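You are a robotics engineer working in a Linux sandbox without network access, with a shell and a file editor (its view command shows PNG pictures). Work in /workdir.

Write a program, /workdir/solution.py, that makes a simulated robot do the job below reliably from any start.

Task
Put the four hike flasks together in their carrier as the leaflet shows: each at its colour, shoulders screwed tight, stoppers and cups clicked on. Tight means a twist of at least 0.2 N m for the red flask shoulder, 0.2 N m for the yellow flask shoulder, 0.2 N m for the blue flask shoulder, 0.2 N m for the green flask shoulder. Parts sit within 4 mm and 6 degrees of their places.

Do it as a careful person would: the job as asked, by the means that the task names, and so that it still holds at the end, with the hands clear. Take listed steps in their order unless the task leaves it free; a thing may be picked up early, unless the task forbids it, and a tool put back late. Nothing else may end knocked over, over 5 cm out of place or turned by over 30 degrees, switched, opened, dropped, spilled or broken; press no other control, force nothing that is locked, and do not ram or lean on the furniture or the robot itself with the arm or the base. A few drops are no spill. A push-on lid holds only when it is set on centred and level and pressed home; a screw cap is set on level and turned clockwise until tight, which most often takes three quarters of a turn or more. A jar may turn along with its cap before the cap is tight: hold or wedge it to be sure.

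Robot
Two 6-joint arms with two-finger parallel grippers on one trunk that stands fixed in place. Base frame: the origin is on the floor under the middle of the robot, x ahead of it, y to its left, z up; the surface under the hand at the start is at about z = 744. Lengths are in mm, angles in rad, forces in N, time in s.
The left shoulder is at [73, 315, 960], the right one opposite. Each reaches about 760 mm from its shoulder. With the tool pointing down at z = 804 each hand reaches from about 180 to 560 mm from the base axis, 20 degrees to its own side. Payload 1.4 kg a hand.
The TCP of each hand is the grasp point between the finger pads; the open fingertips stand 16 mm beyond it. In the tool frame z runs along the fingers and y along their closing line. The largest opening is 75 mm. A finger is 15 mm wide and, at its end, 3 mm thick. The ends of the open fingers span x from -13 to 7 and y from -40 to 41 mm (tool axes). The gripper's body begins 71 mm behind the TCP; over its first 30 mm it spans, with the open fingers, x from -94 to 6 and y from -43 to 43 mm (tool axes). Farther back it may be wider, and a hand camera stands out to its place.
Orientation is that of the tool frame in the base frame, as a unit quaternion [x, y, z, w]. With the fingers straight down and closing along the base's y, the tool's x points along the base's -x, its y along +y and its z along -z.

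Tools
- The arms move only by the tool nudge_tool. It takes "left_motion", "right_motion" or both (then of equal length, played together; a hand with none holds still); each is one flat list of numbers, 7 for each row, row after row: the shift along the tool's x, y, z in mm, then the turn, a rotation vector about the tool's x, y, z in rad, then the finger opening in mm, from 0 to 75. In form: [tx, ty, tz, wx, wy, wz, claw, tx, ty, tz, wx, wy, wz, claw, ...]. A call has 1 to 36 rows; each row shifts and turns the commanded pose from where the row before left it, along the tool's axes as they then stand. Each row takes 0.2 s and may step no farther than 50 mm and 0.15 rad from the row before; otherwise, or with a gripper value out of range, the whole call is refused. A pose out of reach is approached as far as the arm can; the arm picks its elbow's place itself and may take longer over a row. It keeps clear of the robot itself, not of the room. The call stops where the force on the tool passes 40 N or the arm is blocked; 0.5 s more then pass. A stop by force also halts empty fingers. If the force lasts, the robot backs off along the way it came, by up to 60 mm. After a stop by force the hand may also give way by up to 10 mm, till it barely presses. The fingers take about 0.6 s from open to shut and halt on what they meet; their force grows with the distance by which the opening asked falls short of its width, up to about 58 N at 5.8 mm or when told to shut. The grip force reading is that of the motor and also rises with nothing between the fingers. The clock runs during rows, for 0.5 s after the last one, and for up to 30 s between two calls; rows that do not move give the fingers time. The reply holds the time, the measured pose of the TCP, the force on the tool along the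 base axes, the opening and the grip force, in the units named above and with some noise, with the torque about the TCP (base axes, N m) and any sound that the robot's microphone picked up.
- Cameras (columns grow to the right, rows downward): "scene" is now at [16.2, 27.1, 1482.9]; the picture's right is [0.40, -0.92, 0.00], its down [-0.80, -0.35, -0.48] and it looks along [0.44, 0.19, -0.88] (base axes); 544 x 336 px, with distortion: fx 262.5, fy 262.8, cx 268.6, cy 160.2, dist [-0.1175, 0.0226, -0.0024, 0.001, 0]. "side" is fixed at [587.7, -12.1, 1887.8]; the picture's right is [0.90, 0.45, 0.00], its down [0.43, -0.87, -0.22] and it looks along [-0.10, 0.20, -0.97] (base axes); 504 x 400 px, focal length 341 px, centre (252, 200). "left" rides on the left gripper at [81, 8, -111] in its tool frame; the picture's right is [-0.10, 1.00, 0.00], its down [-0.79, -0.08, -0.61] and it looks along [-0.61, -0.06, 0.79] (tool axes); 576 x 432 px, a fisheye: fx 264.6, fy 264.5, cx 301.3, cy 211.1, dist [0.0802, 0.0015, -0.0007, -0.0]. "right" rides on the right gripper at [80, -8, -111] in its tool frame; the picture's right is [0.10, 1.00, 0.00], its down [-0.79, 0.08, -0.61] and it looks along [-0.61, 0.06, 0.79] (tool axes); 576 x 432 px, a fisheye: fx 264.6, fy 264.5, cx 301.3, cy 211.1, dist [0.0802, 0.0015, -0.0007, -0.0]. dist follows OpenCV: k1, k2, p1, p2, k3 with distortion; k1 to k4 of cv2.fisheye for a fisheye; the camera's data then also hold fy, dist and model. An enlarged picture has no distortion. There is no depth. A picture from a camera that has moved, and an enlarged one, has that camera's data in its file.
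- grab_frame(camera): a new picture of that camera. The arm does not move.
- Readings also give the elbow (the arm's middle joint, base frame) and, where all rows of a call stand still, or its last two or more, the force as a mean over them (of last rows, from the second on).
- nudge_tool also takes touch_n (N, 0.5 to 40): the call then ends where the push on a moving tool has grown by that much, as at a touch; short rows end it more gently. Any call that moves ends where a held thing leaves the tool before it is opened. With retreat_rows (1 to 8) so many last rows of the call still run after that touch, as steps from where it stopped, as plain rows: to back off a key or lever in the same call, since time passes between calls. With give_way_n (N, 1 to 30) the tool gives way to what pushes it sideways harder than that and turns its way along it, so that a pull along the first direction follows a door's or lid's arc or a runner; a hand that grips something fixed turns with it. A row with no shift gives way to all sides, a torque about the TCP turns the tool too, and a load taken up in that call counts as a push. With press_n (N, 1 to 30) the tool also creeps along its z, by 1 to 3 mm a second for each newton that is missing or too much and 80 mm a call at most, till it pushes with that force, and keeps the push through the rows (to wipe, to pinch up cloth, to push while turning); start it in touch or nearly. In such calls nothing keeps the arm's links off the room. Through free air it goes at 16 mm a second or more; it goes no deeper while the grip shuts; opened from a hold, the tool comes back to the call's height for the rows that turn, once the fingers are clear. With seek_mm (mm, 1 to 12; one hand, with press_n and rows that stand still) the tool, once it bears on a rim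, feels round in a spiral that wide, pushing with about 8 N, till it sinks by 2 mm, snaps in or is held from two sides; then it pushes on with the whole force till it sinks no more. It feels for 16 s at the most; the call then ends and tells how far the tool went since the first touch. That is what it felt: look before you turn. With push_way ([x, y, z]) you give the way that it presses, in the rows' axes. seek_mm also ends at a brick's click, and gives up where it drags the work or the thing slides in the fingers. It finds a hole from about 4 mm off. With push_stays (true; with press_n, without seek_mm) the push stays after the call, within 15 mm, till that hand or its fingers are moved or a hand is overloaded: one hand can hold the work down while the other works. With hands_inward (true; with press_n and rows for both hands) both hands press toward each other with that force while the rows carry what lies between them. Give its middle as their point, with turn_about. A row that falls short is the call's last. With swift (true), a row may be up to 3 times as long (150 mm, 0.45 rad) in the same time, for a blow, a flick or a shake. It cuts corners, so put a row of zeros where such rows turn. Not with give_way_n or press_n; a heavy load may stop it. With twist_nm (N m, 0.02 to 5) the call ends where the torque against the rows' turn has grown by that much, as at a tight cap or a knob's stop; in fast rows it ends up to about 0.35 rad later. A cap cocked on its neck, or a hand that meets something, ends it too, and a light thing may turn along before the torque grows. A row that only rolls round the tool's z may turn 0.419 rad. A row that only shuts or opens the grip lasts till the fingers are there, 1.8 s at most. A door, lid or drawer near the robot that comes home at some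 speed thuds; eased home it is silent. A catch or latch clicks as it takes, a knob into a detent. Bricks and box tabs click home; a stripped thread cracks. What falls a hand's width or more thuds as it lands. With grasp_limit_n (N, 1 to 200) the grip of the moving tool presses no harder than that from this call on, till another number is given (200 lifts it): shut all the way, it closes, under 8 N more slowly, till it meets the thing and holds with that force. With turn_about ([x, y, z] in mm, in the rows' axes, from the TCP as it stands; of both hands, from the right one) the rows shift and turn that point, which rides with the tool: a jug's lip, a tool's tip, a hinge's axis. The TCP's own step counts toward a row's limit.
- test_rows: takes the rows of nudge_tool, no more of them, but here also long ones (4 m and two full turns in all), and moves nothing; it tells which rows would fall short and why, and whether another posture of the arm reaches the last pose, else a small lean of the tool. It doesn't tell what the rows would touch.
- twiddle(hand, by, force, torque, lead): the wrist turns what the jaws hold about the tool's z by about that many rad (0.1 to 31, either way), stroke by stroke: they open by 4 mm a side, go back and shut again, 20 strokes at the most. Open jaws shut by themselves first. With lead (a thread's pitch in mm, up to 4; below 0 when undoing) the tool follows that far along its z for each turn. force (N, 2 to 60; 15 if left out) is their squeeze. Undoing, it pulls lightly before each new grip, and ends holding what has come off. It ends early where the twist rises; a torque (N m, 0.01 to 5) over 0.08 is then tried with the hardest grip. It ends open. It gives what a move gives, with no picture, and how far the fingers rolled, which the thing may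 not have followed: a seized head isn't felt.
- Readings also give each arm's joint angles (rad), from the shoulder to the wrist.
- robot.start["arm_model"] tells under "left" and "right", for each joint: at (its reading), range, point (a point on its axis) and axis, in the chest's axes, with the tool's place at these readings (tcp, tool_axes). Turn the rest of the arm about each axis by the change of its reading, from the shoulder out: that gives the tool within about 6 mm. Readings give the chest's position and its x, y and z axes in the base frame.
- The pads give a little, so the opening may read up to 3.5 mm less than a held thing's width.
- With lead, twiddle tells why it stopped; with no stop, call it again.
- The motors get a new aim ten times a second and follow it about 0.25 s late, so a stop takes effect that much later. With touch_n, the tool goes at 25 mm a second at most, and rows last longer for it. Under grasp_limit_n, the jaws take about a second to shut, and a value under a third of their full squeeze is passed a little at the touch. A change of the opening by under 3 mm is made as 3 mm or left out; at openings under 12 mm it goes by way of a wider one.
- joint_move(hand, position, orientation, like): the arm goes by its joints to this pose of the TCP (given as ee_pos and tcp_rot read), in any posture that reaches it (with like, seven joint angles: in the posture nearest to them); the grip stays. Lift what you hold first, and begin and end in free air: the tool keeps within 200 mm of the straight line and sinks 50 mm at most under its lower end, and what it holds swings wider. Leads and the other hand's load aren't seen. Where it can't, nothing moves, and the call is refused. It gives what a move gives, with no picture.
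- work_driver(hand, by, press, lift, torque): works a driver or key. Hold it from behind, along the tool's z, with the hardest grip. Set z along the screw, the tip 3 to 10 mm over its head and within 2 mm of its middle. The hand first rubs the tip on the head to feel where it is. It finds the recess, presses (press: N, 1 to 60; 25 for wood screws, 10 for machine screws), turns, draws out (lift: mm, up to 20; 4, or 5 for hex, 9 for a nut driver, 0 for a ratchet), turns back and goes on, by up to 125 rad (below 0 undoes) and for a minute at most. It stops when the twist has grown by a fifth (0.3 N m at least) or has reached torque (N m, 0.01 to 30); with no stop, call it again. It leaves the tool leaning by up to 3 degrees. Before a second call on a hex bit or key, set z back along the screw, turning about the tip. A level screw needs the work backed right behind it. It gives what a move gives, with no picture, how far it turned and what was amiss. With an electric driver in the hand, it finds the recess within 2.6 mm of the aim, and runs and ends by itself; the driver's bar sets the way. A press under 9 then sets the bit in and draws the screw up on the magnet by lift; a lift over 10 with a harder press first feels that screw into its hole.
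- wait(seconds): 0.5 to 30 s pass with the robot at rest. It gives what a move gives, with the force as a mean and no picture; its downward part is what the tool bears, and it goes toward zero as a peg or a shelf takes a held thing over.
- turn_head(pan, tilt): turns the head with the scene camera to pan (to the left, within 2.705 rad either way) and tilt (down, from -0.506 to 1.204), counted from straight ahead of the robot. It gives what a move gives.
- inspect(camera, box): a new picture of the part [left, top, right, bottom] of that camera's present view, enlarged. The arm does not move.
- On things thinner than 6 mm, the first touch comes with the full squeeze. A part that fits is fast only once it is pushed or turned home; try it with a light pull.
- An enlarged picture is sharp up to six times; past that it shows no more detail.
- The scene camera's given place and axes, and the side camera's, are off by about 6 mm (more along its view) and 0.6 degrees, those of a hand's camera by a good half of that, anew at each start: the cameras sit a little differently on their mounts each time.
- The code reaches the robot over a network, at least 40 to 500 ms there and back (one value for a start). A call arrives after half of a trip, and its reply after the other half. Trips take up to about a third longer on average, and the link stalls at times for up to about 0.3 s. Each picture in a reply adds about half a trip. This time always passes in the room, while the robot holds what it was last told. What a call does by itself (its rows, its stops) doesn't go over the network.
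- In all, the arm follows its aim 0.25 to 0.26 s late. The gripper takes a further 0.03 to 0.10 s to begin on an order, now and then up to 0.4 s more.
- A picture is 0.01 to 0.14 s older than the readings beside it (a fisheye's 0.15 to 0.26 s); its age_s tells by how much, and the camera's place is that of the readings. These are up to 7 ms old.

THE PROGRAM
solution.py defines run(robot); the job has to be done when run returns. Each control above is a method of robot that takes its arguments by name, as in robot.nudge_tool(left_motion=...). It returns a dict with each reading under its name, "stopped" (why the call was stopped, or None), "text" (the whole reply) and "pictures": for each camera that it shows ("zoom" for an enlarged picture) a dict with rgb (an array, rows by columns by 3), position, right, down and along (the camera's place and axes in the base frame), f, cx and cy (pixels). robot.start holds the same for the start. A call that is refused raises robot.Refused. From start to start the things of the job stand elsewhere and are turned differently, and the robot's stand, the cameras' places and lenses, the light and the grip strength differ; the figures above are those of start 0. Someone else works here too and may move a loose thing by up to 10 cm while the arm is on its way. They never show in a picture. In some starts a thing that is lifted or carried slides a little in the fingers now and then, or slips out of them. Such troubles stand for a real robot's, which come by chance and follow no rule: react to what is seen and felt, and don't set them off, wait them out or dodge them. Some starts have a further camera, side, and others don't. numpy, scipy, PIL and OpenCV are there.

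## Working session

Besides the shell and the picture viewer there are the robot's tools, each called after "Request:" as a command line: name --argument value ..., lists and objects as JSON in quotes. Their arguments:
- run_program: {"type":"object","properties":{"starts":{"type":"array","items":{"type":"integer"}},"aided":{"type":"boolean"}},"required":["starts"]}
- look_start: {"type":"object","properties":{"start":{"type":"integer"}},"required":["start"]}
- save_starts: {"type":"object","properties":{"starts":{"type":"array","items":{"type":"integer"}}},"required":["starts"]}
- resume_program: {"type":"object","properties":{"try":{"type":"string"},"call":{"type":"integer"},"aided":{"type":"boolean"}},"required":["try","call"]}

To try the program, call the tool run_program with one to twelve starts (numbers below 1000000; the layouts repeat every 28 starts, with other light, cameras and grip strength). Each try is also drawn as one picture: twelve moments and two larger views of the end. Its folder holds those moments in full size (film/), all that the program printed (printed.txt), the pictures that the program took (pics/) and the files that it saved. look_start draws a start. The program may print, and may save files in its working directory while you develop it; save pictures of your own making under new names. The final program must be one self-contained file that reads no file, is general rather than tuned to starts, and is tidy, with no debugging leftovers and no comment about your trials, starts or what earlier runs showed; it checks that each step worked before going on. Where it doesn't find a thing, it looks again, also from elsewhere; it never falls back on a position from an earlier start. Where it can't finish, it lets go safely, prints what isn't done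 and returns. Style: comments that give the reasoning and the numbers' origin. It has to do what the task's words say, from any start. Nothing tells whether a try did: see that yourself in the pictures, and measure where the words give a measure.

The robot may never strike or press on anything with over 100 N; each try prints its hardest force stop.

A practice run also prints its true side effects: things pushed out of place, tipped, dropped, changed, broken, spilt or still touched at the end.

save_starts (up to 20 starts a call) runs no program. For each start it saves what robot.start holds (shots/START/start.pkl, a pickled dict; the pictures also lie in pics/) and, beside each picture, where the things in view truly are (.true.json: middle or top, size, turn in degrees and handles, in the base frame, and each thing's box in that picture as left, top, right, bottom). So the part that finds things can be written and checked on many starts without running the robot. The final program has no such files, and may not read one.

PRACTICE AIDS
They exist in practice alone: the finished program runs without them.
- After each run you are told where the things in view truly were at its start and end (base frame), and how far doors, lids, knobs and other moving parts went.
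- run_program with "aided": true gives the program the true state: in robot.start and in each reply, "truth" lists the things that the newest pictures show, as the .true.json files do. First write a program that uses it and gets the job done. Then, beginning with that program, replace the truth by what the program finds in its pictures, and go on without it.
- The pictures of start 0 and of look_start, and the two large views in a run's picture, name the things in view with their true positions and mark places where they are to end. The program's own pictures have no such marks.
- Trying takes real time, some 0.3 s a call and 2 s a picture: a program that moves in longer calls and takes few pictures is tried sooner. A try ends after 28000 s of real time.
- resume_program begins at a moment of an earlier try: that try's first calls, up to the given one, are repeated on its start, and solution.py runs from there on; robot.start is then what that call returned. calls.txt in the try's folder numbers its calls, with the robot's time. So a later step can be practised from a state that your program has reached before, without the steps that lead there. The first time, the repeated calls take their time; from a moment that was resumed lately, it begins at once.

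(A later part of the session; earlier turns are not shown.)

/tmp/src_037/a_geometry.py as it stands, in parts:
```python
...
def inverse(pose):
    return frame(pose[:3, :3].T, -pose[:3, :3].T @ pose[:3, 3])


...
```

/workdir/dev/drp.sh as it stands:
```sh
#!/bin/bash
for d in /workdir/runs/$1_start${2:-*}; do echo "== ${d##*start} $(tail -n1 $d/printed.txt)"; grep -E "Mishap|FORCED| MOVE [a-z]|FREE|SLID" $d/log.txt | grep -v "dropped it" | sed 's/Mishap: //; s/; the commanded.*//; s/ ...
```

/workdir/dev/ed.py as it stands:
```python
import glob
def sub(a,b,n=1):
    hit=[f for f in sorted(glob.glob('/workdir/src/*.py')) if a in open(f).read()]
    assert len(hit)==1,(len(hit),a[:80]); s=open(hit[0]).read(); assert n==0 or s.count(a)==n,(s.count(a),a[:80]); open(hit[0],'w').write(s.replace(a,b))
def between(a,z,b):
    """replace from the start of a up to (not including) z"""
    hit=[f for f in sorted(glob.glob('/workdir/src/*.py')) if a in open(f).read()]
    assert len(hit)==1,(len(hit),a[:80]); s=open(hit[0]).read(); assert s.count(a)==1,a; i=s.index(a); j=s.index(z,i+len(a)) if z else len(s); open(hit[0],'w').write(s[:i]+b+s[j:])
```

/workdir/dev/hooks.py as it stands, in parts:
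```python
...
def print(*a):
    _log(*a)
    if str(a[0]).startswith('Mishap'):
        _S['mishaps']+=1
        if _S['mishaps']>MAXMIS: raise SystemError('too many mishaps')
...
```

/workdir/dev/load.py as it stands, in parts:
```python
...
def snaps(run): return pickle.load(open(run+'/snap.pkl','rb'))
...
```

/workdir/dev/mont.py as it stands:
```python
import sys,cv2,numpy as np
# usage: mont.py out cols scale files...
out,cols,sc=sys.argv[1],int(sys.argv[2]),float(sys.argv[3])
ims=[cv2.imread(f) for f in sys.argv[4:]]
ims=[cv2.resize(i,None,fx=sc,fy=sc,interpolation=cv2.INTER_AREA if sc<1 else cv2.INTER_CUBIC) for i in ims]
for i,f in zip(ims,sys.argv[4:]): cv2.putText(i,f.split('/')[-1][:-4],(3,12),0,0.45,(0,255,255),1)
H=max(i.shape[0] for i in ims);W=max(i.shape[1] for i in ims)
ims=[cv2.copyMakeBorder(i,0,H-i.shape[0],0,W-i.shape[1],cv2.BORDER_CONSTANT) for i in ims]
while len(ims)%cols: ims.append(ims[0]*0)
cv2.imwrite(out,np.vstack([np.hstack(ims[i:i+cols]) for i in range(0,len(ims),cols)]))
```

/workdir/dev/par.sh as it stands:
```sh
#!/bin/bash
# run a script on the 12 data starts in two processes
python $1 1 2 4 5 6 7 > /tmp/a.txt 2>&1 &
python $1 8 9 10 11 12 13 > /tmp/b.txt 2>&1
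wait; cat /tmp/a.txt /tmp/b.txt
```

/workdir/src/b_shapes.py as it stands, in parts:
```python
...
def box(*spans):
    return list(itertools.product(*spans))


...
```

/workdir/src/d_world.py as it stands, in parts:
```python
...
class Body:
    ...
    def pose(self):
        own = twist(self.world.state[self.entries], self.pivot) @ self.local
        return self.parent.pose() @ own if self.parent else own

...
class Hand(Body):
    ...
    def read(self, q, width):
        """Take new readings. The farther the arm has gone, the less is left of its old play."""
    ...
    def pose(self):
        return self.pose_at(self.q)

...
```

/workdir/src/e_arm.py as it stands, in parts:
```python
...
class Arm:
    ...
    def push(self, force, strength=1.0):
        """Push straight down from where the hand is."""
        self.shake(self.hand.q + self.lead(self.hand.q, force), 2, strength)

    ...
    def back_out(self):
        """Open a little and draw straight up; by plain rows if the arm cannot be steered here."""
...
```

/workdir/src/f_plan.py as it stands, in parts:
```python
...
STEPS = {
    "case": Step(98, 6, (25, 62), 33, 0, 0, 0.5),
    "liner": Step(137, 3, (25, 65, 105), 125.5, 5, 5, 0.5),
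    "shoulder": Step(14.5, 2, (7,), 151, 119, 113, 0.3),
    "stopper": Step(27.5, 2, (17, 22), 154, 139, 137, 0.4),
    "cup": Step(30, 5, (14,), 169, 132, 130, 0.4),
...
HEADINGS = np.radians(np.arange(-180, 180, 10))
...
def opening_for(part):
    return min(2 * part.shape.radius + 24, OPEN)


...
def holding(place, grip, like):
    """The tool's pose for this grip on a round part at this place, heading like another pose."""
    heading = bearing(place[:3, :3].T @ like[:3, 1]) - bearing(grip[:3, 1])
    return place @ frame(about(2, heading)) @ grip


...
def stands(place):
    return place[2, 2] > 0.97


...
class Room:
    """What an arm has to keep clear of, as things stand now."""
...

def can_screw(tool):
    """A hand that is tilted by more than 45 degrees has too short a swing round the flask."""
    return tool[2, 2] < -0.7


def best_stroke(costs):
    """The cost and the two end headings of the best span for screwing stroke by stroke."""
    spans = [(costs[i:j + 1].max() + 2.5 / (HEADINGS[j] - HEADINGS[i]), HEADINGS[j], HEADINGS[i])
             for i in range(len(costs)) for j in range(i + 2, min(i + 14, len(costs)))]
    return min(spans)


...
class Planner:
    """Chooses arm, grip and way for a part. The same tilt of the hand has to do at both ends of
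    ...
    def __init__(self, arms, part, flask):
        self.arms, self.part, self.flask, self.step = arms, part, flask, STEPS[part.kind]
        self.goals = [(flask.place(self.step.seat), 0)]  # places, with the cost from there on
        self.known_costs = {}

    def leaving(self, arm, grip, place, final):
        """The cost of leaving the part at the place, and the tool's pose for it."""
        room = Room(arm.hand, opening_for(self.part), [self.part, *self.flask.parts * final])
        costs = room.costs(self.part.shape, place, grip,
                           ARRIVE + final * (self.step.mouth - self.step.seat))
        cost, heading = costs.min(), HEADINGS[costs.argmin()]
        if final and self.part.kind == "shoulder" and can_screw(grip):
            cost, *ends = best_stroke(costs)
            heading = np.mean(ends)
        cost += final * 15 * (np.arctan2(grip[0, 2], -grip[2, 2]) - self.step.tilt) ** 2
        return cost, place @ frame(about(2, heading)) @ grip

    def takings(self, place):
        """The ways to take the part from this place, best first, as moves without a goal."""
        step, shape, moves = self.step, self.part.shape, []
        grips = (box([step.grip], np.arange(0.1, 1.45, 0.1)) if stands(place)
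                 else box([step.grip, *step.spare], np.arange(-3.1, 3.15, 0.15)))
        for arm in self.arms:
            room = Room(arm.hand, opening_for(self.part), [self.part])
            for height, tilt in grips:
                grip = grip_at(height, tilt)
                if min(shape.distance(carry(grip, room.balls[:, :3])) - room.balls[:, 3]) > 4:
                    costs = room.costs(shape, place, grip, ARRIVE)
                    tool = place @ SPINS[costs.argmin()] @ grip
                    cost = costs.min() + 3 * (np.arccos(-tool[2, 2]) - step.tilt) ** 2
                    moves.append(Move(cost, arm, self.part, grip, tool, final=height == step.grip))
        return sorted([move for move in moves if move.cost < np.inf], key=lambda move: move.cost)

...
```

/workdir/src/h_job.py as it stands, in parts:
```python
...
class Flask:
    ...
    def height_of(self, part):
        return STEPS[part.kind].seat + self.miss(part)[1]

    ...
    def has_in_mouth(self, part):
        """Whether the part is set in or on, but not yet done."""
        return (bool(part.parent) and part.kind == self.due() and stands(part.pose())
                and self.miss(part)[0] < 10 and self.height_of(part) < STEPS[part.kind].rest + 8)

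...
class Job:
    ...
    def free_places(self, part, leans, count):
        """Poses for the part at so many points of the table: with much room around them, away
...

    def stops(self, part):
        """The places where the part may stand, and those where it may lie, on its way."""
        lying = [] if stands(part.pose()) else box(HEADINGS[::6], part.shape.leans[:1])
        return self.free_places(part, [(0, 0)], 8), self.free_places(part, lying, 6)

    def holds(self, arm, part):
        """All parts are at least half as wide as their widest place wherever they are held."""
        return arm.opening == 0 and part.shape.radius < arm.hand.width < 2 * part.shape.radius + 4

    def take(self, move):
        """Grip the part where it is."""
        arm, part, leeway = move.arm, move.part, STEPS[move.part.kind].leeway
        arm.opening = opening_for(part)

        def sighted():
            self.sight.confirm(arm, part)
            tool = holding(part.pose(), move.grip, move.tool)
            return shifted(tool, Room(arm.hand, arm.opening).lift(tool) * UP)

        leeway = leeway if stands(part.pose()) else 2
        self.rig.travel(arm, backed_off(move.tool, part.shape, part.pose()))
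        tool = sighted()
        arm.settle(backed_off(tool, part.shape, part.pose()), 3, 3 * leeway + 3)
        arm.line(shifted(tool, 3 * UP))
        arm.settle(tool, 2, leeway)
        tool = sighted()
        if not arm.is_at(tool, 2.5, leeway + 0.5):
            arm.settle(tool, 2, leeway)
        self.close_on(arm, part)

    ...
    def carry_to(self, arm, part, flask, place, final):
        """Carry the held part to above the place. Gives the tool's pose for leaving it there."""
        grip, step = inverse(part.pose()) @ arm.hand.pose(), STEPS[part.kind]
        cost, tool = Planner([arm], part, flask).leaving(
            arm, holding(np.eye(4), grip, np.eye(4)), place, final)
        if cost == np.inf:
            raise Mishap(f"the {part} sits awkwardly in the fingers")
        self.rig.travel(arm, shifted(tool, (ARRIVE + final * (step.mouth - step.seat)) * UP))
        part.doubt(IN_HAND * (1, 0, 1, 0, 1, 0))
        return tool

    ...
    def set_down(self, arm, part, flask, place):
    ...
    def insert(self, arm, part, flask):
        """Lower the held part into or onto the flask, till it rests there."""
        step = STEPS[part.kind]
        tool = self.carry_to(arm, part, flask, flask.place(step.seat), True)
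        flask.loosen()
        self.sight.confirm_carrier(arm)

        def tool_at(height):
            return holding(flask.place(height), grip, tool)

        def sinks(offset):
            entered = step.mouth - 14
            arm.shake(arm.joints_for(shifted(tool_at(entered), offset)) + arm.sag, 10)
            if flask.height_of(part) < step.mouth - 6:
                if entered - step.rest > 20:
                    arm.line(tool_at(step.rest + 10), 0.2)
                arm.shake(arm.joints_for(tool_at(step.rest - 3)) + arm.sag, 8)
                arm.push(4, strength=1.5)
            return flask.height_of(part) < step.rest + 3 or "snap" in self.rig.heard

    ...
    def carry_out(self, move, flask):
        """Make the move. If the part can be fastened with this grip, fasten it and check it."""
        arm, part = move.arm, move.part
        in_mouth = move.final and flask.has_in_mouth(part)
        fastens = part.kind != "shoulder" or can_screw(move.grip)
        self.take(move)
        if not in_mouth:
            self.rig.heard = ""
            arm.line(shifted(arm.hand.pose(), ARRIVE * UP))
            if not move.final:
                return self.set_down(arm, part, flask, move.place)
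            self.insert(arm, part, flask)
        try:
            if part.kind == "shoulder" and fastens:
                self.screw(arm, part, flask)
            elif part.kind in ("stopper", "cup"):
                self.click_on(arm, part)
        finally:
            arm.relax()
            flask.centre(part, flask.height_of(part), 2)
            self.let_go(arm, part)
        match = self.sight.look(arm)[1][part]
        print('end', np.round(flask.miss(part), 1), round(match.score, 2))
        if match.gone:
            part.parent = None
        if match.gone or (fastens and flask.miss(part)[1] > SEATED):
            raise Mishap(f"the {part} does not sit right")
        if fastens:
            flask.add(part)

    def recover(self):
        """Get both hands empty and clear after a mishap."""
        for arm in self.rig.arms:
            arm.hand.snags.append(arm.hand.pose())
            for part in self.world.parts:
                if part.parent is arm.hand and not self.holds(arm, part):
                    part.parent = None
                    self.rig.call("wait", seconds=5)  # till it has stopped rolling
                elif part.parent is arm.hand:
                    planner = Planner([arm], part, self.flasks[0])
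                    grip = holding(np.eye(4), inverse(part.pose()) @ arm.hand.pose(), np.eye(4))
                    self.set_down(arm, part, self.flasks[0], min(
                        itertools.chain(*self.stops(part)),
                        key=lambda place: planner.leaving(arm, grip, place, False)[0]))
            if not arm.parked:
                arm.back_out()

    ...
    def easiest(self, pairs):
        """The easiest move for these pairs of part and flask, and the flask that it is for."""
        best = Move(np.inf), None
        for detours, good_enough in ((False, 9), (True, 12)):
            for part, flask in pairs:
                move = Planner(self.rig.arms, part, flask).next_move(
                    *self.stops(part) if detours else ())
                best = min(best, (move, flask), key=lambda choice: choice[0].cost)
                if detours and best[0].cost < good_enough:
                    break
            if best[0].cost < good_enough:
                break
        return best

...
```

Request:
run_program --starts '[1,2,4,7]' --aided true

```text
start 1: the program ran to its end; ended at 1241 s after 466 calls; force stops 0; side effects: flask shoulder yellow is still touched; picture: runs/039_start1/film.png
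truly, at the start (base frame, mm): flask carrier middle [565.0, 193.0, 752.0], turned -86.0 degrees; red flask case middle [468.0, 427.0, 794.0], turned -49.0 degrees; flask liner middle [649.0, -17.0, 805.0], turned -17.0 degrees; yellow flask case middle [592.0, 478.0, 794.0], turned -169.0 degrees; flask liner middle [512.0, -311.0, 805.0], turned -67.0 degrees; blue flask case middle [442.0, 631.0, 794.0], turned 83.0 degrees; flask liner middle [679.0, -133.0, 805.0], turned -70.0 degrees; green flask case middle [672.0, 293.0, 794.0], turned 161.0 degrees; flask liner middle [540.0, -53.0, 805.0], turned -32.0 degrees; red flask shoulder middle [319.0, 510.0, 752.0], turned -36.0 degrees; flask stopper middle [559.0, 399.0, 747.0], turned 124.0 degrees; red flask cup middle [552.0, -221.0, 755.0], turned -83.0 degrees; yellow flask shoulder middle [391.0, 196.0, 752.0], turned 16.0 degrees; flask stopper middle [469.0, 248.0, 747.0], turned -86.0 degrees; yellow flask cup middle [433.0, -103.0, 755.0], turned 42.0 degrees; blue flask shoulder middle [426.0, 517.0, 752.0], turned -166.0 degrees
truly, at the end (base frame, mm): flask carrier middle [565.0, 193.0, 752.0], turned -86.0 degrees; red flask case middle [468.0, 427.0, 794.0], turned -49.0 degrees; flask liner middle [649.0, -17.0, 805.0], turned -17.0 degrees; yellow flask case middle [572.0, 234.0, 801.0], turned -168.0 degrees; flask liner middle [512.0, -311.0, 805.0], turned -67.0 degrees; blue flask case middle [442.0, 631.0, 794.0], turned 83.0 degrees; flask liner middle [679.0, -133.0, 805.0], turned -70.0 degrees; green flask case middle [672.0, 293.0, 794.0], turned 161.0 degrees; flask liner middle [573.0, 234.0, 817.0], turned -17.0 degrees; red flask shoulder middle [319.0, 510.0, 752.0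], turned -36.0 degrees; flask stopper middle [559.0, 399.0, 747.0], turned 124.0 degrees; red flask cup middle [552.0, -221.0, 755.0], turned -83.0 degrees; yellow flask shoulder middle [573.0, 232.0, 923.0], turned 29.0 degrees; flask stopper middle [469.0, 248.0, 747.0], turned -86.0 degrees; yellow flask cup middle [433.0, -103.0, 755.0], turned 42.0 degrees; blue flask shoulder middle [426.0, 517.0, 752.0], turned -166.0 degrees
too many mishaps
[2] mishaps 10 real 1024

start 2: the program ran to its end; ended at 2027 s after 855 calls; force stops 0; side effects: flask stopper2 on the floor; picture: runs/039_start2/film.png
truly, at the start (base frame, mm): flask carrier middle [557.0, 217.0, 767.0], turned -95.0 degrees; red flask case middle [529.0, 473.0, 809.0], turned -173.0 degrees; flask liner middle [434.0, -285.0, 820.0], turned 62.0 degrees; yellow flask case middle [689.0, 380.0, 809.0], turned -173.0 degrees; flask liner middle [675.0, -194.0, 820.0], turned -131.0 degrees; blue flask case middle [722.0, 535.0, 809.0], turned -7.0 degrees; flask liner middle [678.0, -102.0, 820.0], turned -148.0 degrees; green flask case middle [509.0, 587.0, 809.0], turned -143.0 degrees; flask liner middle [680.0, 57.0, 820.0], turned -153.0 degrees; red flask shoulder middle [383.0, 551.0, 767.0], turned -107.0 degrees; flask stopper middle [462.0, 351.0, 762.0], turned -102.0 degrees; red flask cup middle [328.0, -98.0, 770.0], turned 106.0 degrees; yellow flask shoulder middle [360.0, 300.0, 767.0], turned 146.0 degrees; flask stopper middle [448.0, 298.0, 762.0], turned -74.0 degrees; yellow flask cup middle [456.0, -39.0, 770.0], turned -129.0 degrees; blue flask shoulder middle [528.0, 726.0, 767.0], turned 138.0 degrees
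truly, at the end (base frame, mm): flask carrier middle [557.0, 217.0, 767.0], turned -95.0 degrees; red flask case middle [529.0, 473.0, 809.0], turned -173.0 degrees; flask liner middle [434.0, -285.0, 820.0], turned 62.0 degrees; yellow flask case middle [571.0, 257.0, 816.0], turned 56.0 degrees; flask liner middle [675.0, -194.0, 820.0], turned -131.0 degrees; blue flask case middle [722.0, 535.0, 809.0], turned -7.0 degrees; flask liner middle [678.0, -102.0, 820.0], turned -148.0 degrees; green flask case middle [509.0, 587.0, 809.0], turned -143.0 degrees; flask liner middle [570.0, 258.0, 832.0], turned 109.0 degrees; red flask shoulder middle [383.0, 551.0, 767.0], turned -107.0 degrees; flask stopper middle [462.0, 351.0, 762.0], turned -102.0 degrees; red flask cup middle [328.0, -98.0, 770.0], turned 106.0 degrees; yellow flask shoulder middle [571.0, 257.0, 887.0], turned 24.0 degrees; flask stopper middle [448.0, 298.0, 762.0], turned -74.0 degrees; yellow flask cup middle [456.0, -39.0, 770.0], turned -129.0 degrees; blue flask shoulder middle [528.0, 726.0, 767.0], turned 138.0 degrees
too long
[3] mishaps 7 real 1500

start 4: the program ran to its end; ended at 1694 s after 781 calls; force stops 0; side effects: none; picture: runs/039_start4/film.png
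truly, at the start (base frame, mm): flask carrier middle [538.0, 193.0, 765.0], turned -95.0 degrees; red flask case middle [391.0, 705.0, 807.0], turned 124.0 degrees; flask liner middle [633.0, 28.0, 818.0], turned 144.0 degrees; yellow flask case middle [656.0, 300.0, 807.0], turned 67.0 degrees; flask liner middle [493.0, -166.0, 818.0], turned 94.0 degrees; blue flask case middle [628.0, 645.0, 807.0], turned -108.0 degrees; flask liner middle [636.0, 120.0, 818.0], turned 32.0 degrees; green flask case middle [563.0, 456.0, 807.0], turned -93.0 degrees; flask liner middle [395.0, -84.0, 818.0], turned 83.0 degrees; red flask shoulder middle [365.0, 477.0, 765.0], turned -72.0 degrees; flask stopper middle [440.0, 288.0, 760.0], turned -71.0 degrees; red flask cup middle [321.0, -175.0, 768.0], turned -92.0 degrees; yellow flask shoulder middle [337.0, 241.0, 765.0], turned -77.0 degrees; flask stopper middle [449.0, 221.0, 760.0], turned 24.0 degrees; yellow flask cup middle [301.0, -82.0, 768.0], turned -65.0 degrees; blue flask shoulder middle [517.0, 599.0, 765.0], turned -112.0 degrees
truly, at the end (base frame, mm): flask carrier middle [538.0, 193.0, 765.0], turned -95.0 degrees; red flask case middle [391.0, 705.0, 807.0], turned 124.0 degrees; flask liner middle [633.0, 28.0, 818.0], turned 144.0 degrees; yellow flask case middle [550.0, 231.0, 814.0], turned -4.0 degrees; flask liner middle [494.0, -166.0, 818.0], turned 94.0 degrees; blue flask case middle [628.0, 645.0, 807.0], turned -108.0 degrees; flask liner middle [636.0, 120.0, 818.0], turned 32.0 degrees; green flask case middle [563.0, 456.0, 807.0], turned -93.0 degrees; flask liner middle [549.0, 232.0, 830.0], turned 62.0 degrees; red flask shoulder middle [365.0, 477.0, 765.0], turned -72.0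 degrees; flask stopper middle [549.0, 232.0, 904.0], turned -61.0 degrees; red flask cup middle [321.0, -175.0, 768.0], turned -92.0 degrees; yellow flask shoulder middle [551.0, 231.0, 885.0], turned 28.0 degrees; flask stopper middle [442.0, 214.0, 760.0], turned 42.0 degrees; yellow flask cup middle [454.0, -127.0, 768.0], turned 20.0 degrees; blue flask shoulder middle [517.0, 599.0, 765.0], turned -112.0 degrees
too long
[4] mishaps 5 real 1500

start 7: the program ran to its end; ended at 1497 s after 652 calls; force stops 0; side effects: none; picture: runs/039_start7/film.png
truly, at the start (base frame, mm): flask carrier middle [493.0, 217.0, 755.0], turned -73.0 degrees; red flask case middle [485.0, 675.0, 797.0], turned -114.0 degrees; flask liner middle [521.0, -142.0, 808.0], turned -121.0 degrees; yellow flask case middle [636.0, 503.0, 797.0], turned -18.0 degrees; flask liner middle [516.0, -8.0, 808.0], turned 175.0 degrees; blue flask case middle [231.0, 630.0, 797.0], turned 52.0 degrees; flask liner middle [612.0, -124.0, 808.0], turned 137.0 degrees; green flask case middle [337.0, 476.0, 797.0], turned -37.0 degrees; flask liner middle [422.0, -253.0, 808.0], turned -71.0 degrees; red flask shoulder middle [226.0, 446.0, 755.0], turned -164.0 degrees; flask stopper middle [321.0, 270.0, 750.0], turned -93.0 degrees; red flask cup middle [425.0, -171.0, 758.0], turned 1.0 degrees; yellow flask shoulder middle [336.0, 360.0, 755.0], turned 175.0 degrees; flask stopper middle [346.0, 197.0, 750.0], turned -102.0 degrees; yellow flask cup middle [233.0, 7.0, 758.0], turned -146.0 degrees; blue flask shoulder middle [189.0, 532.0, 755.0], turned -77.0 degrees
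truly, at the end (base frame, mm): flask carrier middle [493.0, 217.0, 755.0], turned -73.0 degrees; red flask case middle [485.0, 675.0, 797.0], turned -114.0 degrees; flask liner middle [521.0, -142.0, 808.0], turned -121.0 degrees; yellow flask case middle [491.0, 259.0, 804.0], turned 161.0 degrees; flask liner middle [491.0, 259.0, 820.0], turned 58.0 degrees; blue flask case middle [231.0, 630.0, 797.0], turned 52.0 degrees; flask liner middle [612.0, -124.0, 808.0], turned 137.0 degrees; green flask case middle [337.0, 476.0, 797.0], turned -37.0 degrees; flask liner middle [422.0, -253.0, 808.0], turned -71.0 degrees; red flask shoulder middle [226.0, 446.0, 755.0], turned -164.0 degrees; flask stopper middle [321.0, 270.0, 750.0], turned -93.0 degrees; red flask cup middle [425.0, -171.0, 758.0], turned 1.0 degrees; yellow flask shoulder middle [491.0, 259.0, 875.0], turned 20.0 degrees; flask stopper middle [328.0, 210.0, 750.0], turned -72.0 degrees; yellow flask cup middle [491.0, 259.0, 896.0], turned 141.0 degrees; blue flask shoulder middle [189.0, 532.0, 755.0], turned -77.0 degrees
[5] mishaps 3 real 1316
```

```bash
cd /workdir; dev/drp.sh 039
```

```text
== 1 [2] mishaps 10 real 1024
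49 MOVE yellow case -> yellow left c 1.0
76 MOVE liner -> yellow left c 1.6
85 the left arm stopped in row 7 (left hand): the held thing left the tool
137 FREE 25 12 liner est[541. -55. 804.] err[ 0 -1 -1] tilt 2.3/0 2.48/2 0.84/98 0.59/180
183 FREE 27 9 liner est[541. -54. 804.] err[-0 -0 -1] tilt 1.3/0 3.36/1 1.05/180 -0.14/90
183 MOVE liner -> yellow left c 1.8
211 MOVE yellow shoulder -> yellow left c 4.0
223 DROP yellow shoulder [469 212 899]
274 FREE 25 12 yellow shoulder est[416. 155. 749.] err[ 1 -1 -2] tilt 178.6/180 8.24/179 3.24/47 1.55/90
319 FREE 45 8 yellow shoulder est[416. 155. 751.] err[ 1. -1. -0] tilt 179.7/180 7.72/180 0.0/0 -0.1/90
319 MOVE yellow shoulder -> [413 200. 766] left c 29.1
341 MOVE yellow shoulder -> [413 200. 766] left c 26.0
365 the yellow shoulder is no longer where it was.
379 MOVE yellow shoulder -> yellow right c 22.4
394 the right arm does not get to [393. 179. 768.].
410 MOVE yellow shoulder -> yellow right c 25.4
466 the yellow shoulder does not go into the yellow flask.
466 the yellow shoulder sits awkwardly in the fingers.
   x4
== 2 [3] mishaps 7 real 1500
49 MOVE yellow case -> yellow left c 2.7
80 MOVE liner -> yellow left c 4.8
114 MOVE yellow shoulder -> yellow left c 4.9
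126 DROP yellow shoulder [534 258 970. ]
177 FREE 25 12 yellow shoulder est[465. 212. 766.] err[-0 -1 -1. ] tilt 178.2/180 8.16/178 1.98/55 1.08/127
224 FREE 45 10 yellow shoulder est[465. 212. 766.] err[-0 -0 -1] tilt 179.9/180 8.58/180 -0.14/115 -0.15/116
224 MOVE yellow shoulder -> [ 490 -144 782] right c 30.2
249 MOVE yellow shoulder -> yellow right c 21.5
292 MOVE yellow shoulder -> yellow left c 6.2
   x3
348 setting down does not make any shoulder easier to take.
363 MOVE yellow shoulder -> yellow left c 6.4
   x4
427 MOVE yellow shoulder -> yellow left c 6.5
439 setting down does not make any shoulder easier to take.
454 MOVE yellow shoulder -> yellow left c 6.6
   x5
534 setting down does not make any shoulder easier to take.
548 MOVE yellow shoulder -> yellow left c 7.1
561 MOVE yellow shoulder -> yellow left c 7.0
   x4
626 setting down does not make any shoulder easier to take.
641 MOVE yellow shoulder -> yellow left c 7.3
   x5
719 setting down does not make any shoulder easier to take.
734 MOVE yellow shoulder -> yellow left c 7.7
818 MOVE stopper -> yellow left c 1.7
829 DROP stopper [502 257 961]
== 4 [4] mishaps 5 real 1500
49 MOVE yellow case -> yellow left c 1.0
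74 MOVE liner -> yellow left c 1.0
102 MOVE yellow shoulder -> yellow left c 3.6
105 the yellow shoulder is no longer where it was.
119 MOVE yellow shoulder -> yellow left c 3.7
131 DROP yellow shoulder [513 238 964]
182 FREE 25 12 yellow shoulder est[458. 259. 771.] err[ 1. 5 -0] tilt 116.3/115 3.12/116 0.47/23 0.29/45
229 FREE 45 10 yellow shoulder est[456. 259. 770.] err[-1 4 -2] tilt 114.5/115 5.48/114 -0.12/58 -0.23/0
229 FREE 24 12 stopper est[426. 303. 759.] err[-0 5 -1] tilt 4.5/0 6.65/5 4.56/38 2.71/49
274 FREE 44 8 stopper est[426. 304. 757.] err[-0 6 -3] tilt 0.5/0 5.99/1 1.59/68 0.69/69
274 MOVE yellow shoulder -> [ 385 -130 777] left c 24.8
298 MOVE yellow shoulder -> yellow left c 17.0
324 MOVE yellow shoulder -> yellow left c 6.1
   x3
374 setting down does not make any shoulder easier to take.
389 MOVE yellow shoulder -> yellow left c 6.2
543 MOVE stopper -> yellow left c 1.1
555 DROP stopper [480. 250. 950]
606 FREE 25 12 stopper not found
   x1
606 FREE 25 12 stopper est[433. 210. 785.] tilt 64 2.24/49 1.77/25 1.26/2
653 FREE 45 10 stopper est[449. 269. 757.] err[-2 9. -3] tilt 70.8/70 5.95/1 2.75/71 0.88/69
653 MOVE stopper -> [372 276 758] left c 17.9
674 MOVE stopper -> yellow left c 9.8
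698 MOVE yellow cup -> yellow left c 1.2
710 DROP yellow cup [480 64 960]
762 FREE 25 12 yellow cup est[ 453. -123. 766.] err[-1 4. -2] tilt 12.3/180 4.49/12 2.86/65 2.0/97
== 7 [5] mishaps 3 real 1316
49 MOVE yellow case -> yellow left c 1.5
74 MOVE liner -> yellow left c 0.9
103 MOVE yellow shoulder -> yellow left c 3.0
115 DROP yellow shoulder [384 335 881]
166 FREE 25 12 yellow shoulder est[360. 363. 754.] err[ 3 -0 -0] tilt 1.1/0 5.82/1 1.76/80 1.69/87
210 FREE 45 7 yellow shoulder est[359. 364. 754.] err[ 3 1. -1] tilt 1.1/0 4.63/1 -0.17/149 -0.18/166
210 MOVE yellow shoulder -> yellow left c 3.1
292 MOVE stopper -> yellow left c 0.8
303 DROP stopper [390 79 818]
355 FREE 25 12 stopper not found
   x1
355 FREE 25 12 stopper est[342. 65. 753.] tilt 18 4.75/19 2.51/4 0.0/90
398 FREE 45 6 stopper est[341. 64. 749.] tilt 0 3.82/1 1.31/38 -0.11/70
398 MOVE stopper -> yellow left c 0.9
423 MOVE yellow cup -> yellow left c 6.1
435 DROP yellow cup [380 89 864]
487 FREE 25 12 yellow cup est[402. 217. 762.] err[ 2 -0 -1] tilt 90.8/93 5.58/91 5.08/85 2.84/12
531 FREE 27 7 yellow cup est[402. 217. 764.] err[ 2 -0 0] tilt 92.3/93 4.4/93 1.39/84 -0.01/0
531 FREE 24 12 stopper est[338. 208. 751.] err[ 3 -0 0] tilt 1.8/0 6.28/2 1.6/51 0.0/180
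575 FREE 44 7 stopper est[337. 209. 749.] err[ 2. 0 -0] tilt 0.8/0 4.69/1 -0.19/163 -0.2/162
575 MOVE yellow cup -> [395. 50. 734] right c 22.2
611 MOVE yellow cup -> yellow left c 0.8
```

```bash
cd /workdir && awk -F/ '$1>=319 && $1<=436' runs/039_start1/log.txt | grep -v "settle\|TRUE MOVE" | sed 's/yellow shoulder//g; s/  */ /g' | cut -c1-150; ls runs/039_start1/v0[34]* | tr '\n' ' ' | sed 's/runs.039_start1.//g'
```

```text
319/784 look 9/9
319/784 FREE 45 8 est[416. 155. 751.] err[ 1. -1. -0.9] tilt 179.7/180 7.72/180 0.0/0 -0.1/90
319/784 MOVE -> [413.2 200. 766.3] left tilt 0.9 cost 29.1 real 659
322/820 look 14/15 est[416. 155. 751.] err[ 0.9 -0.9 -1.1] tilt 179.6/180
326/832 look 11/12 est[416. 155. 751.] err[ 0.9 -0.7 -1. ] tilt 179.8/180
327/834 closed 59.1 pad in part [-1.2 -0.7 7.4] est[416. 155. 751.] err[-0.1 -0.5 -1. ] tilt 179.5/180
331/844 look 11/12 :0.84 est[396. 197. 796.] err[-0.3 -0. 1.5] tilt 116.0/116
336/858 look 10/10 :0.88 est[396. 200. 767.] err[-0.3 -0.7 2.3] tilt 115.3/115
336/858 lined shoulder TRUE rel well [-176. -33. 6.] tilt 115
341/870 look 12/12 est[398. 207. 758.] err[ 0.7 -2.2 -1.1] tilt 115.0/115
341/870 DONE est[398. 207. 758.] err[ 0.7 -2.2 -1.1] tilt 115.0/115
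341/870 MOVE -> [413.2 200. 766.3] left tilt 0.3 cost 26.0 real 739
344/897 look 14/14 est[399. 207. 758.] err[ 1.9 -1.9 -1.1] tilt 115.0/115
348/908 look 11/11 est[399. 207. 758.] err[ 1.6 -1.9 -1.1] tilt 115.0/115
349/911 closed 58.1 pad in part [ 1.7 -0. 6.4] est[399. 206. 758.] err[ 1.8 -1.6 -0.1] tilt 115.0/115
353/916 look 11/11 :0.94 est[393. 203. 793.] err[ 1.3 -2.1 0.2] tilt 114.3/115
360/938 look 11/11 :0.89 est[395. 200. 769.] err[ 1. -1.3 0. ] tilt 114.8/115
360/938 lined shoulder TRUE rel well [-178. -33. 10.] tilt 115
365/951 look 14/14 est[395. 180. 758.] err[ 2.2 0.1 -1.1] tilt 115.0/115
365/951 Mishap: the is no longer where it was.
379/966 look 22/22 est[395. 180. 758.] err[ 2. -0.1 -1.1] tilt 115.0/115
379/966 MOVE -> yellow right tilt 0.6 cost 22.4 real 831
383/1008 look 12/12 est[394. 181. 758.] err[ 0.9 0.6 -1.1] tilt 115.0/115
388/1022 look 11/11 est[393. 181. 758.] err[ 0.4 0.8 -1.1] tilt 115.0/115
394/1045 Mishap: the right arm does not get to [393. 179. 768.].
410/1064 look 22/22 est[393. 180. 758.] err[ 0.1 -6.6 -1.1] tilt 115.0/115
410/1064 MOVE -> yellow right tilt 0.6 cost 25.4 real 893
414/1097 look 12/13 est[394. 188. 758.] err[ 0.6 1.3 -1.1] tilt 115.0/115
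420/1116 look 11/11 est[392. 185. 758.] err[ 0.5 0.6 -1.1] tilt 115.0/115
422/1123 closed 57.8 pad in part [-1.2 0.2 13.6] est[392. 185. 758.] err[0.2 3. 0.1] tilt 114.9/115
427/1137 look 5/5 :0.78 est[567. 235. 948.] err[ 2.8 0.5 -1.2] tilt 1.0/1
428/1137 look 4/5 :0.80 est[567. 235. 947.] err[ 2.8 -0.2 -1.5] tilt 1.2/1
432/1148 look 5/5 :0.77 est[572. 233. 918.] err[ 2.9 0.8 -1.3] tilt 0.4/1
432/1148 lined shoulder TRUE rel well [ -3. -2. 160.] tilt 1
436/1158 look 5/5 :0.77 est[571. 229. 900.] err[ 2.8 1.4 -1.2] tilt 1.7/1
v0301.jpg v0305.jpg v0309.jpg v0313.jpg v0316.jpg v0319.jpg v0322.jpg v0326.jpg v0331.jpg v0336.jpg v0341.jpg v0344.jpg v0348.jpg v0353.jpg v0360.jpg v0365.jpg v0379.jpg v0383.jpg v0388.jpg v0410.jpg v0414.jpg v0420.jpg v0427.jpg v0428.jpg v0432.jpg v0436.jpg v0440.jpg v0444.jpg v0450.jpg v0454.jpg v0456.jpg v0460.jpg v0463.jpg 
```

```bash
cd /workdir && python dev/mont.py /tmp/m.png 2 1.5 runs/039_start1/v04{20,28,32,36}.jpg; awk -F/ '$1>436' runs/039_start1/log.txt | grep  "lined\|settle" | sed 's/yellow shoulder//g; s/  */ /g' | cut -c1-150
```

```text
439/1169 settle x2 [ 0.2 0.5 -0. ] [ 2. -6. 11. -17. 1. -1.]
440/1169 lined shoulder TRUE rel well [ 1. -1. 161.] tilt 2
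449/1197 settle x4 [-0.7 0.9 -0.1] [ 2. -20. 4. -14. 4. -1.]
450/1197 lined shoulder TRUE rel well [ -4. -4. 160.] tilt 2
455/1212 settle x1 [ 1.1 -0.3 -0.3] [ 4. -23. 11. -19. 5. -0.]
456/1212 lined shoulder TRUE rel well [ -4. 1. 162.] tilt 2
462/1231 settle x2 [-0.9 -0.1 -1.1] [ 2. -25. 8. -20. 9. -3.]
463/1231 lined shoulder TRUE rel well [ -1. -4. 161.] tilt 1
```

View /tmp/m.png

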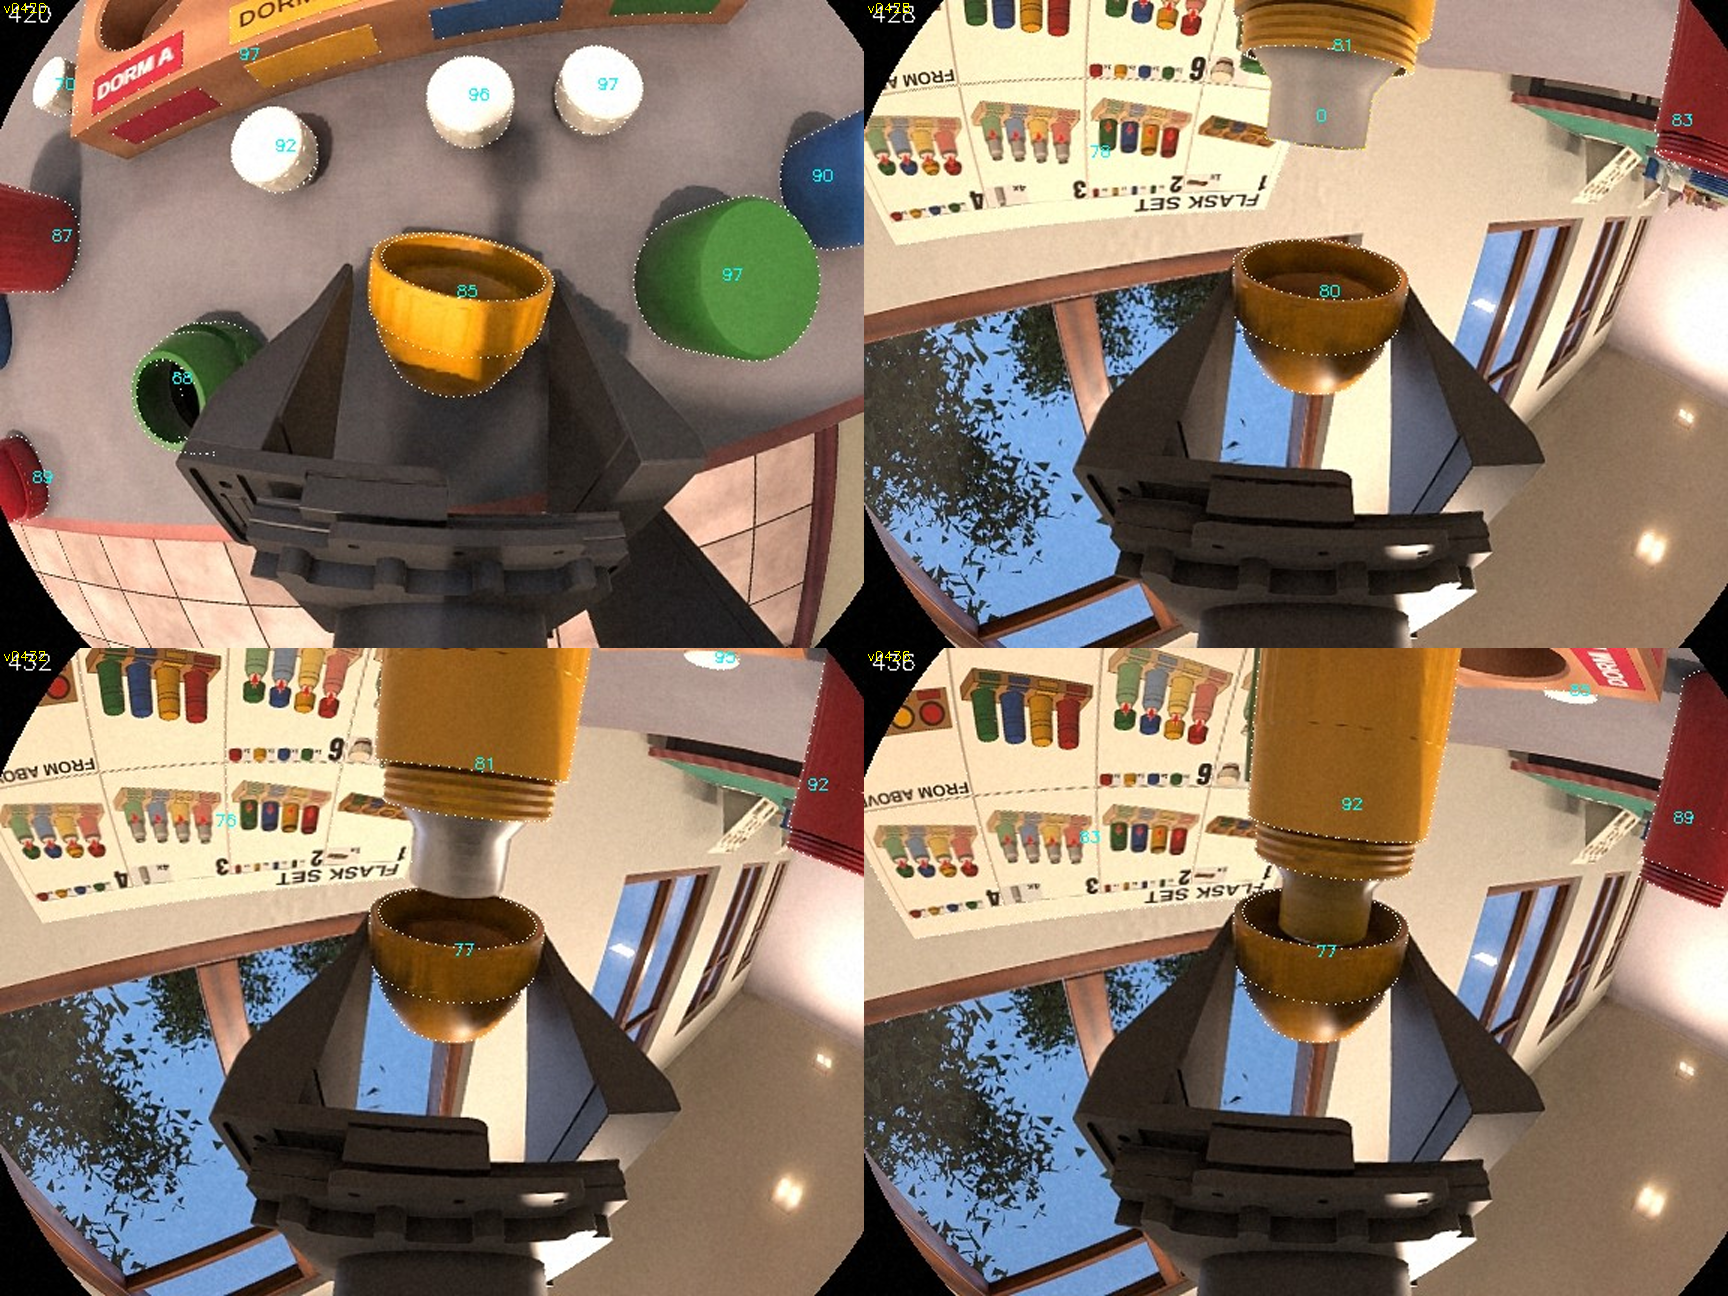

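```bash
cd /workdir && awk -F/ '$1>=423' runs/039_start1/log.txt | grep  "look\|TEXT\|settle" | sed 's/yellow shoulder//g; s/  */ /g' | cut -c1-200; sed -n '428,437p' runs/039_start1/calls.txt | cut -c1-200; python - <<'E'
exec(open('dev/load.py').read())
for s in snaps('runs/039_start1'):
    if s['n'] in(388,428,432,436,440,444): print(s['n'],s['hands']['right'][0],s['hands']['right'][1])
E
```

```text
427/1137 look 5/5 :0.78 est[567. 235. 948.] err[ 2.8 0.5 -1.2] tilt 1.0/1
428/1137 look 4/5 :0.80 est[567. 235. 947.] err[ 2.8 -0.2 -1.5] tilt 1.2/1
431/1148 settle x2 [-0.1 1.2 0.7] [ -2. -4. 4. -12. 0. -1.]
432/1148 look 5/5 :0.77 est[572. 233. 918.] err[ 2.9 0.8 -1.3] tilt 0.4/1
436/1158 look 5/5 :0.77 est[571. 229. 900.] err[ 2.8 1.4 -1.2] tilt 1.7/1
439/1169 settle x2 [ 0.2 0.5 -0. ] [ 2. -6. 11. -17. 1. -1.]
440/1169 look 4/4 :0.77 est[575. 234. 919.] err[ 2.5 1.1 -1.4] tilt 0.1/2
444/1179 look 5/5 :0.78 est[571. 230. 902.] err[ 2.1 0.6 -1.4] tilt 1.5/1
449/1197 settle x4 [-0.7 0.9 -0.1] [ 2. -20. 4. -14. 4. -1.]
450/1197 look 5/5 :0.76 est[570. 231. 917.] err[ 2.2 0.8 -1.8] tilt 0.0/2
454/1207 look 5/5 :0.75 est[573. 232. 915.] err[ 2.6 1.3 -1.4] tilt 0.2/2
455/1212 settle x1 [ 1.1 -0.3 -0.3] [ 4. -23. 11. -19. 5. -0.]
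456/1212 look 4/4 :0.74 est[571. 236. 919.] err[ 3. 0.7 -2.1] tilt 0.2/2
460/1222 look 5/5 :0.78 est[569. 236. 914.] err[ 3.2 0.9 -1.9] tilt 0.6/1
462/1231 settle x2 [-0.9 -0.1 -1.1] [ 2. -25. 8. -20. 9. -3.]
463/1231 look 4/5 :0.77 est[574. 231. 918.] err[ 3. 1.3 -1.7] tilt 0.4/1
428 1138.2 s grab_frame
429 1140.9 s nudge_tool
430 1144.5 s nudge_tool
431 1148.2 s nudge_tool
432 1148.6 s grab_frame
433 1154.9 s nudge_tool
434 1156.6 s nudge_tool
435 1158.5 s nudge_tool
436 1158.8 s grab_frame
437 1161.6 s nudge_tool
388 [ 1.2   1.35  0.72  0.83  0.63 -1.69] [-0.02  0.02 -0.01  0.01 -0.03 -0.  ]
428 [ 0.86  1.09  0.93 -0.28  0.18  0.02] [-0.02  0.02 -0.03  0.03 -0.04 -0.  ]
432 [ 0.85  1.14  0.96 -0.38  0.18  0.02] [-0.01  0.02 -0.03  0.04 -0.04  0.  ]
436 [ 0.85  1.15  0.99 -0.4   0.17  0.02] [-0.02  0.02 -0.03  0.04 -0.04 -0.  ]
440 [ 0.85  1.15  0.93 -0.37  0.18  0.03] [-0.02  0.02 -0.03  0.04 -0.04 -0.  ]
444 [ 0.85  1.15  0.99 -0.4   0.18  0.02] [-0.02  0.02 -0.03  0.04 -0.04 -0.  ]
```

```bash
cd /workdir && python - <<'E'
exec(open('dev/ed.py').read())
sub('''            if flask.height_of(part) < step.mouth - 6:
''','''            if flask.height_of(part) > step.mouth - 6:  # a stretched arm has more friction
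                arm.push(4, strength=1.9)
            if flask.height_of(part) < step.mouth - 6:
''')
sub('''        if final and self.part.kind == "shoulder" and can_screw(grip):
            cost, *ends = best_stroke(costs)
            heading = np.mean(ends)
''','''        if final and not fastens(self.part, grip):
            cost += np.inf if self.in_mouth else 9  # about what it costs to take it anew
        elif final and self.part.kind == "shoulder":
            cost, *ends = best_stroke(costs)
            heading = np.mean(ends)
''')
between("def can_screw(tool):","def best_stroke(costs):",'''def fastens(part, grip):
    """A hand that is tilted by over 55 degrees can set a shoulder on, but hardly swing round it."""
    return part.kind != "shoulder" or grip[2, 2] < -0.57


''')
sub('''        fastens = part.kind != "shoulder" or can_screw(move.grip)
''','''        finishes = fastens(part, move.grip)
''')
sub('"shoulder" and fastens:','"shoulder" and finishes:')
sub('(fastens and flask.miss','(finishes and flask.miss')
sub('        if fastens:\n','        if finishes:\n')
sub("        self.known_costs = {}\n","        self.in_mouth, self.known_costs = flask.has_in_mouth(part), {}\n")
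sub('''            room = Room(arm.hand, opening_for(self.part), [self.part])
''','''            room = Room(arm.hand, opening_for(self.part),
                        [self.part, *self.flask.parts * self.in_mouth])
''')
between("    def stops(self, part):","    def holds(self, arm, part):",'''    def stops(self, part, may_lie):
        """The places where the part may stand, and those where it may lie, on its way."""
        lying = box(HEADINGS[::6], part.shape.leans[:1]) if may_lie else []
        return self.free_places(part, [(0, 0)], 8), self.free_places(part, lying, 6)

''')
sub("*self.stops(part) if detours else ())","*self.stops(part, not stands(part.pose())) if detours else ())")
between("                    planner = Planner([arm], part, self.flasks[0])","            if not arm.parked:\n                arm.back_out()",'''                    self.put_away(arm, part)
''')
sub('''    def recover(self):
''','''    def put_away(self, arm, part):
        """Set the held part down where that is easiest, upright if it can be done."""
        flask, grip = self.flasks[0], self.grip_on(arm, part)
        planner = Planner([arm], part, flask)
        self.set_down(arm, part, flask, min(
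            itertools.chain(*self.stops(part, True)),
            key=lambda place: planner.leaving(arm, grip, place, False)[0] - 20 * stands(place)))

    def recover(self):
''')
sub('''        grip, step = inverse(part.pose()) @ arm.hand.pose(), STEPS[part.kind]
        cost, tool = Planner([arm], part, flask).leaving(
            arm, holding(np.eye(4), grip, np.eye(4)), place, final)
''','''        step = STEPS[part.kind]
        cost, tool = Planner([arm], part, flask).leaving(arm, self.grip_on(arm, part), place, final)
''')
sub('''    def take(self, move):
''','''    def grip_on(self, arm, part):
        """How the hand holds the part, with the heading taken out."""
        return holding(np.eye(4), inverse(part.pose()) @ arm.hand.pose(), np.eye(4))

    def take(self, move):
''')
E
grep -h "MOVE.*shoulder ->" runs/032_start*/log.txt | awk '{print $(NF-4)}' | sort | uniq -c; cat dev/p1.py | head -30; timeout 500 dev/par.sh dev/p1.py | cut -c1-250
```

```text
      2 0.1
      2 0.2
      9 0.3
      3 0.4
      9 0.5
      4 0.6
      1 0.7
      1 0.9
# offline planning over the perceived layouts
exec(open('dev/load.py').read())
class R:
    Refused=KeyError
for s in map(int,sys.argv[1:]):
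    R.start=pickle.load(open(f'shots/{s}/start.pkl','rb')); job=Job(R); w=job.world; z,P=pickle.load(open(f'dev/l{s}.pkl','rb'))
    w.table.attach(None,frame(place=z*UP),FIXED)
    for t,p in zip([w.carrier,w.leaflet]+w.parts,P): t.put(w.table,p,FIXED)
    job.table_edges=ConvexHull([t.pose()[:2,3] for t in w.known()]).equations; out=[]; t0=time.time()
    def carry_out(m,flask):
        out.append('%s%s%.1f:%.0f'%('' if m.final else '*',m.arm.side[0],np.arccos(-m.tool[2,2]),m.cost))
        m.part.put(w.table,m.place,FIXED)
        if m.final: flask.parts.append(m.part)
        assert len(out)<60,out
    job.carry_out=carry_out; job.recover=lambda *a:None
    for k in STEPS:
        out.append('|')
        for _ in range(4): job.fit_one(k,0)
    print(s,'%.0fs'%(time.time()-t0),*out)
Traceback (most recent call last):
  File "/workdir/dev/p1.py", line 18, in <module>
    for _ in range(4): job.fit_one(k,0)
                       ~~~~~~~~~~~^^^^^
  File "/workdir/src/h_job.py", line 400, in fit_one
    move, flask = self.choose(pairs)
                  ~~~~~~~~~~~^^^^^^^
  File "/workdir/src/h_job.py", line 386, in choose
    move, flask = self.easiest(group)
                  ~~~~~~~~~~~~^^^^^^^
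  File "/workdir/src/h_job.py", line 367, in easiest
    move = Planner(self.rig.arms, part, flask).next_move(
  File "/workdir/src/f_plan.py", line 249, in next_move
    takings = self.takings(self.part.pose())
  File "/workdir/src/f_plan.py", line 223, in takings
    [self.part, *self.flask.parts * self.in_mouth])
                 ~~~~~~~~~~~~~~~~~^~~~~~~~~~~~~~~
TypeError: can't multiply sequence by non-int of type 'numpy.bool'
Traceback (most recent call last):
  File "/workdir/dev/p1.py", line 18, in <module>
    for _ in range(4): job.fit_one(k,0)
                       ~~~~~~~~~~~^^^^^
  File "/workdir/src/h_job.py", line 400, in fit_one
    move, flask = self.choose(pairs)
                  ~~~~~~~~~~~^^^^^^^
  File "/workdir/src/h_job.py", line 386, in choose
    move, flask = self.easiest(group)
                  ~~~~~~~~~~~~^^^^^^^
  File "/workdir/src/h_job.py", line 367, in easiest
    move = Planner(self.rig.arms, part, flask).next_move(
  File "/workdir/src/f_plan.py", line 249, in next_move
    takings = self.takings(self.part.pose())
  File "/workdir/src/f_plan.py", line 223, in takings
    [self.part, *self.flask.parts * self.in_mouth])
                 ~~~~~~~~~~~~~~~~~^~~~~~~~~~~~~~~
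TypeError: can't multiply sequence by non-int of type 'numpy.bool'
```

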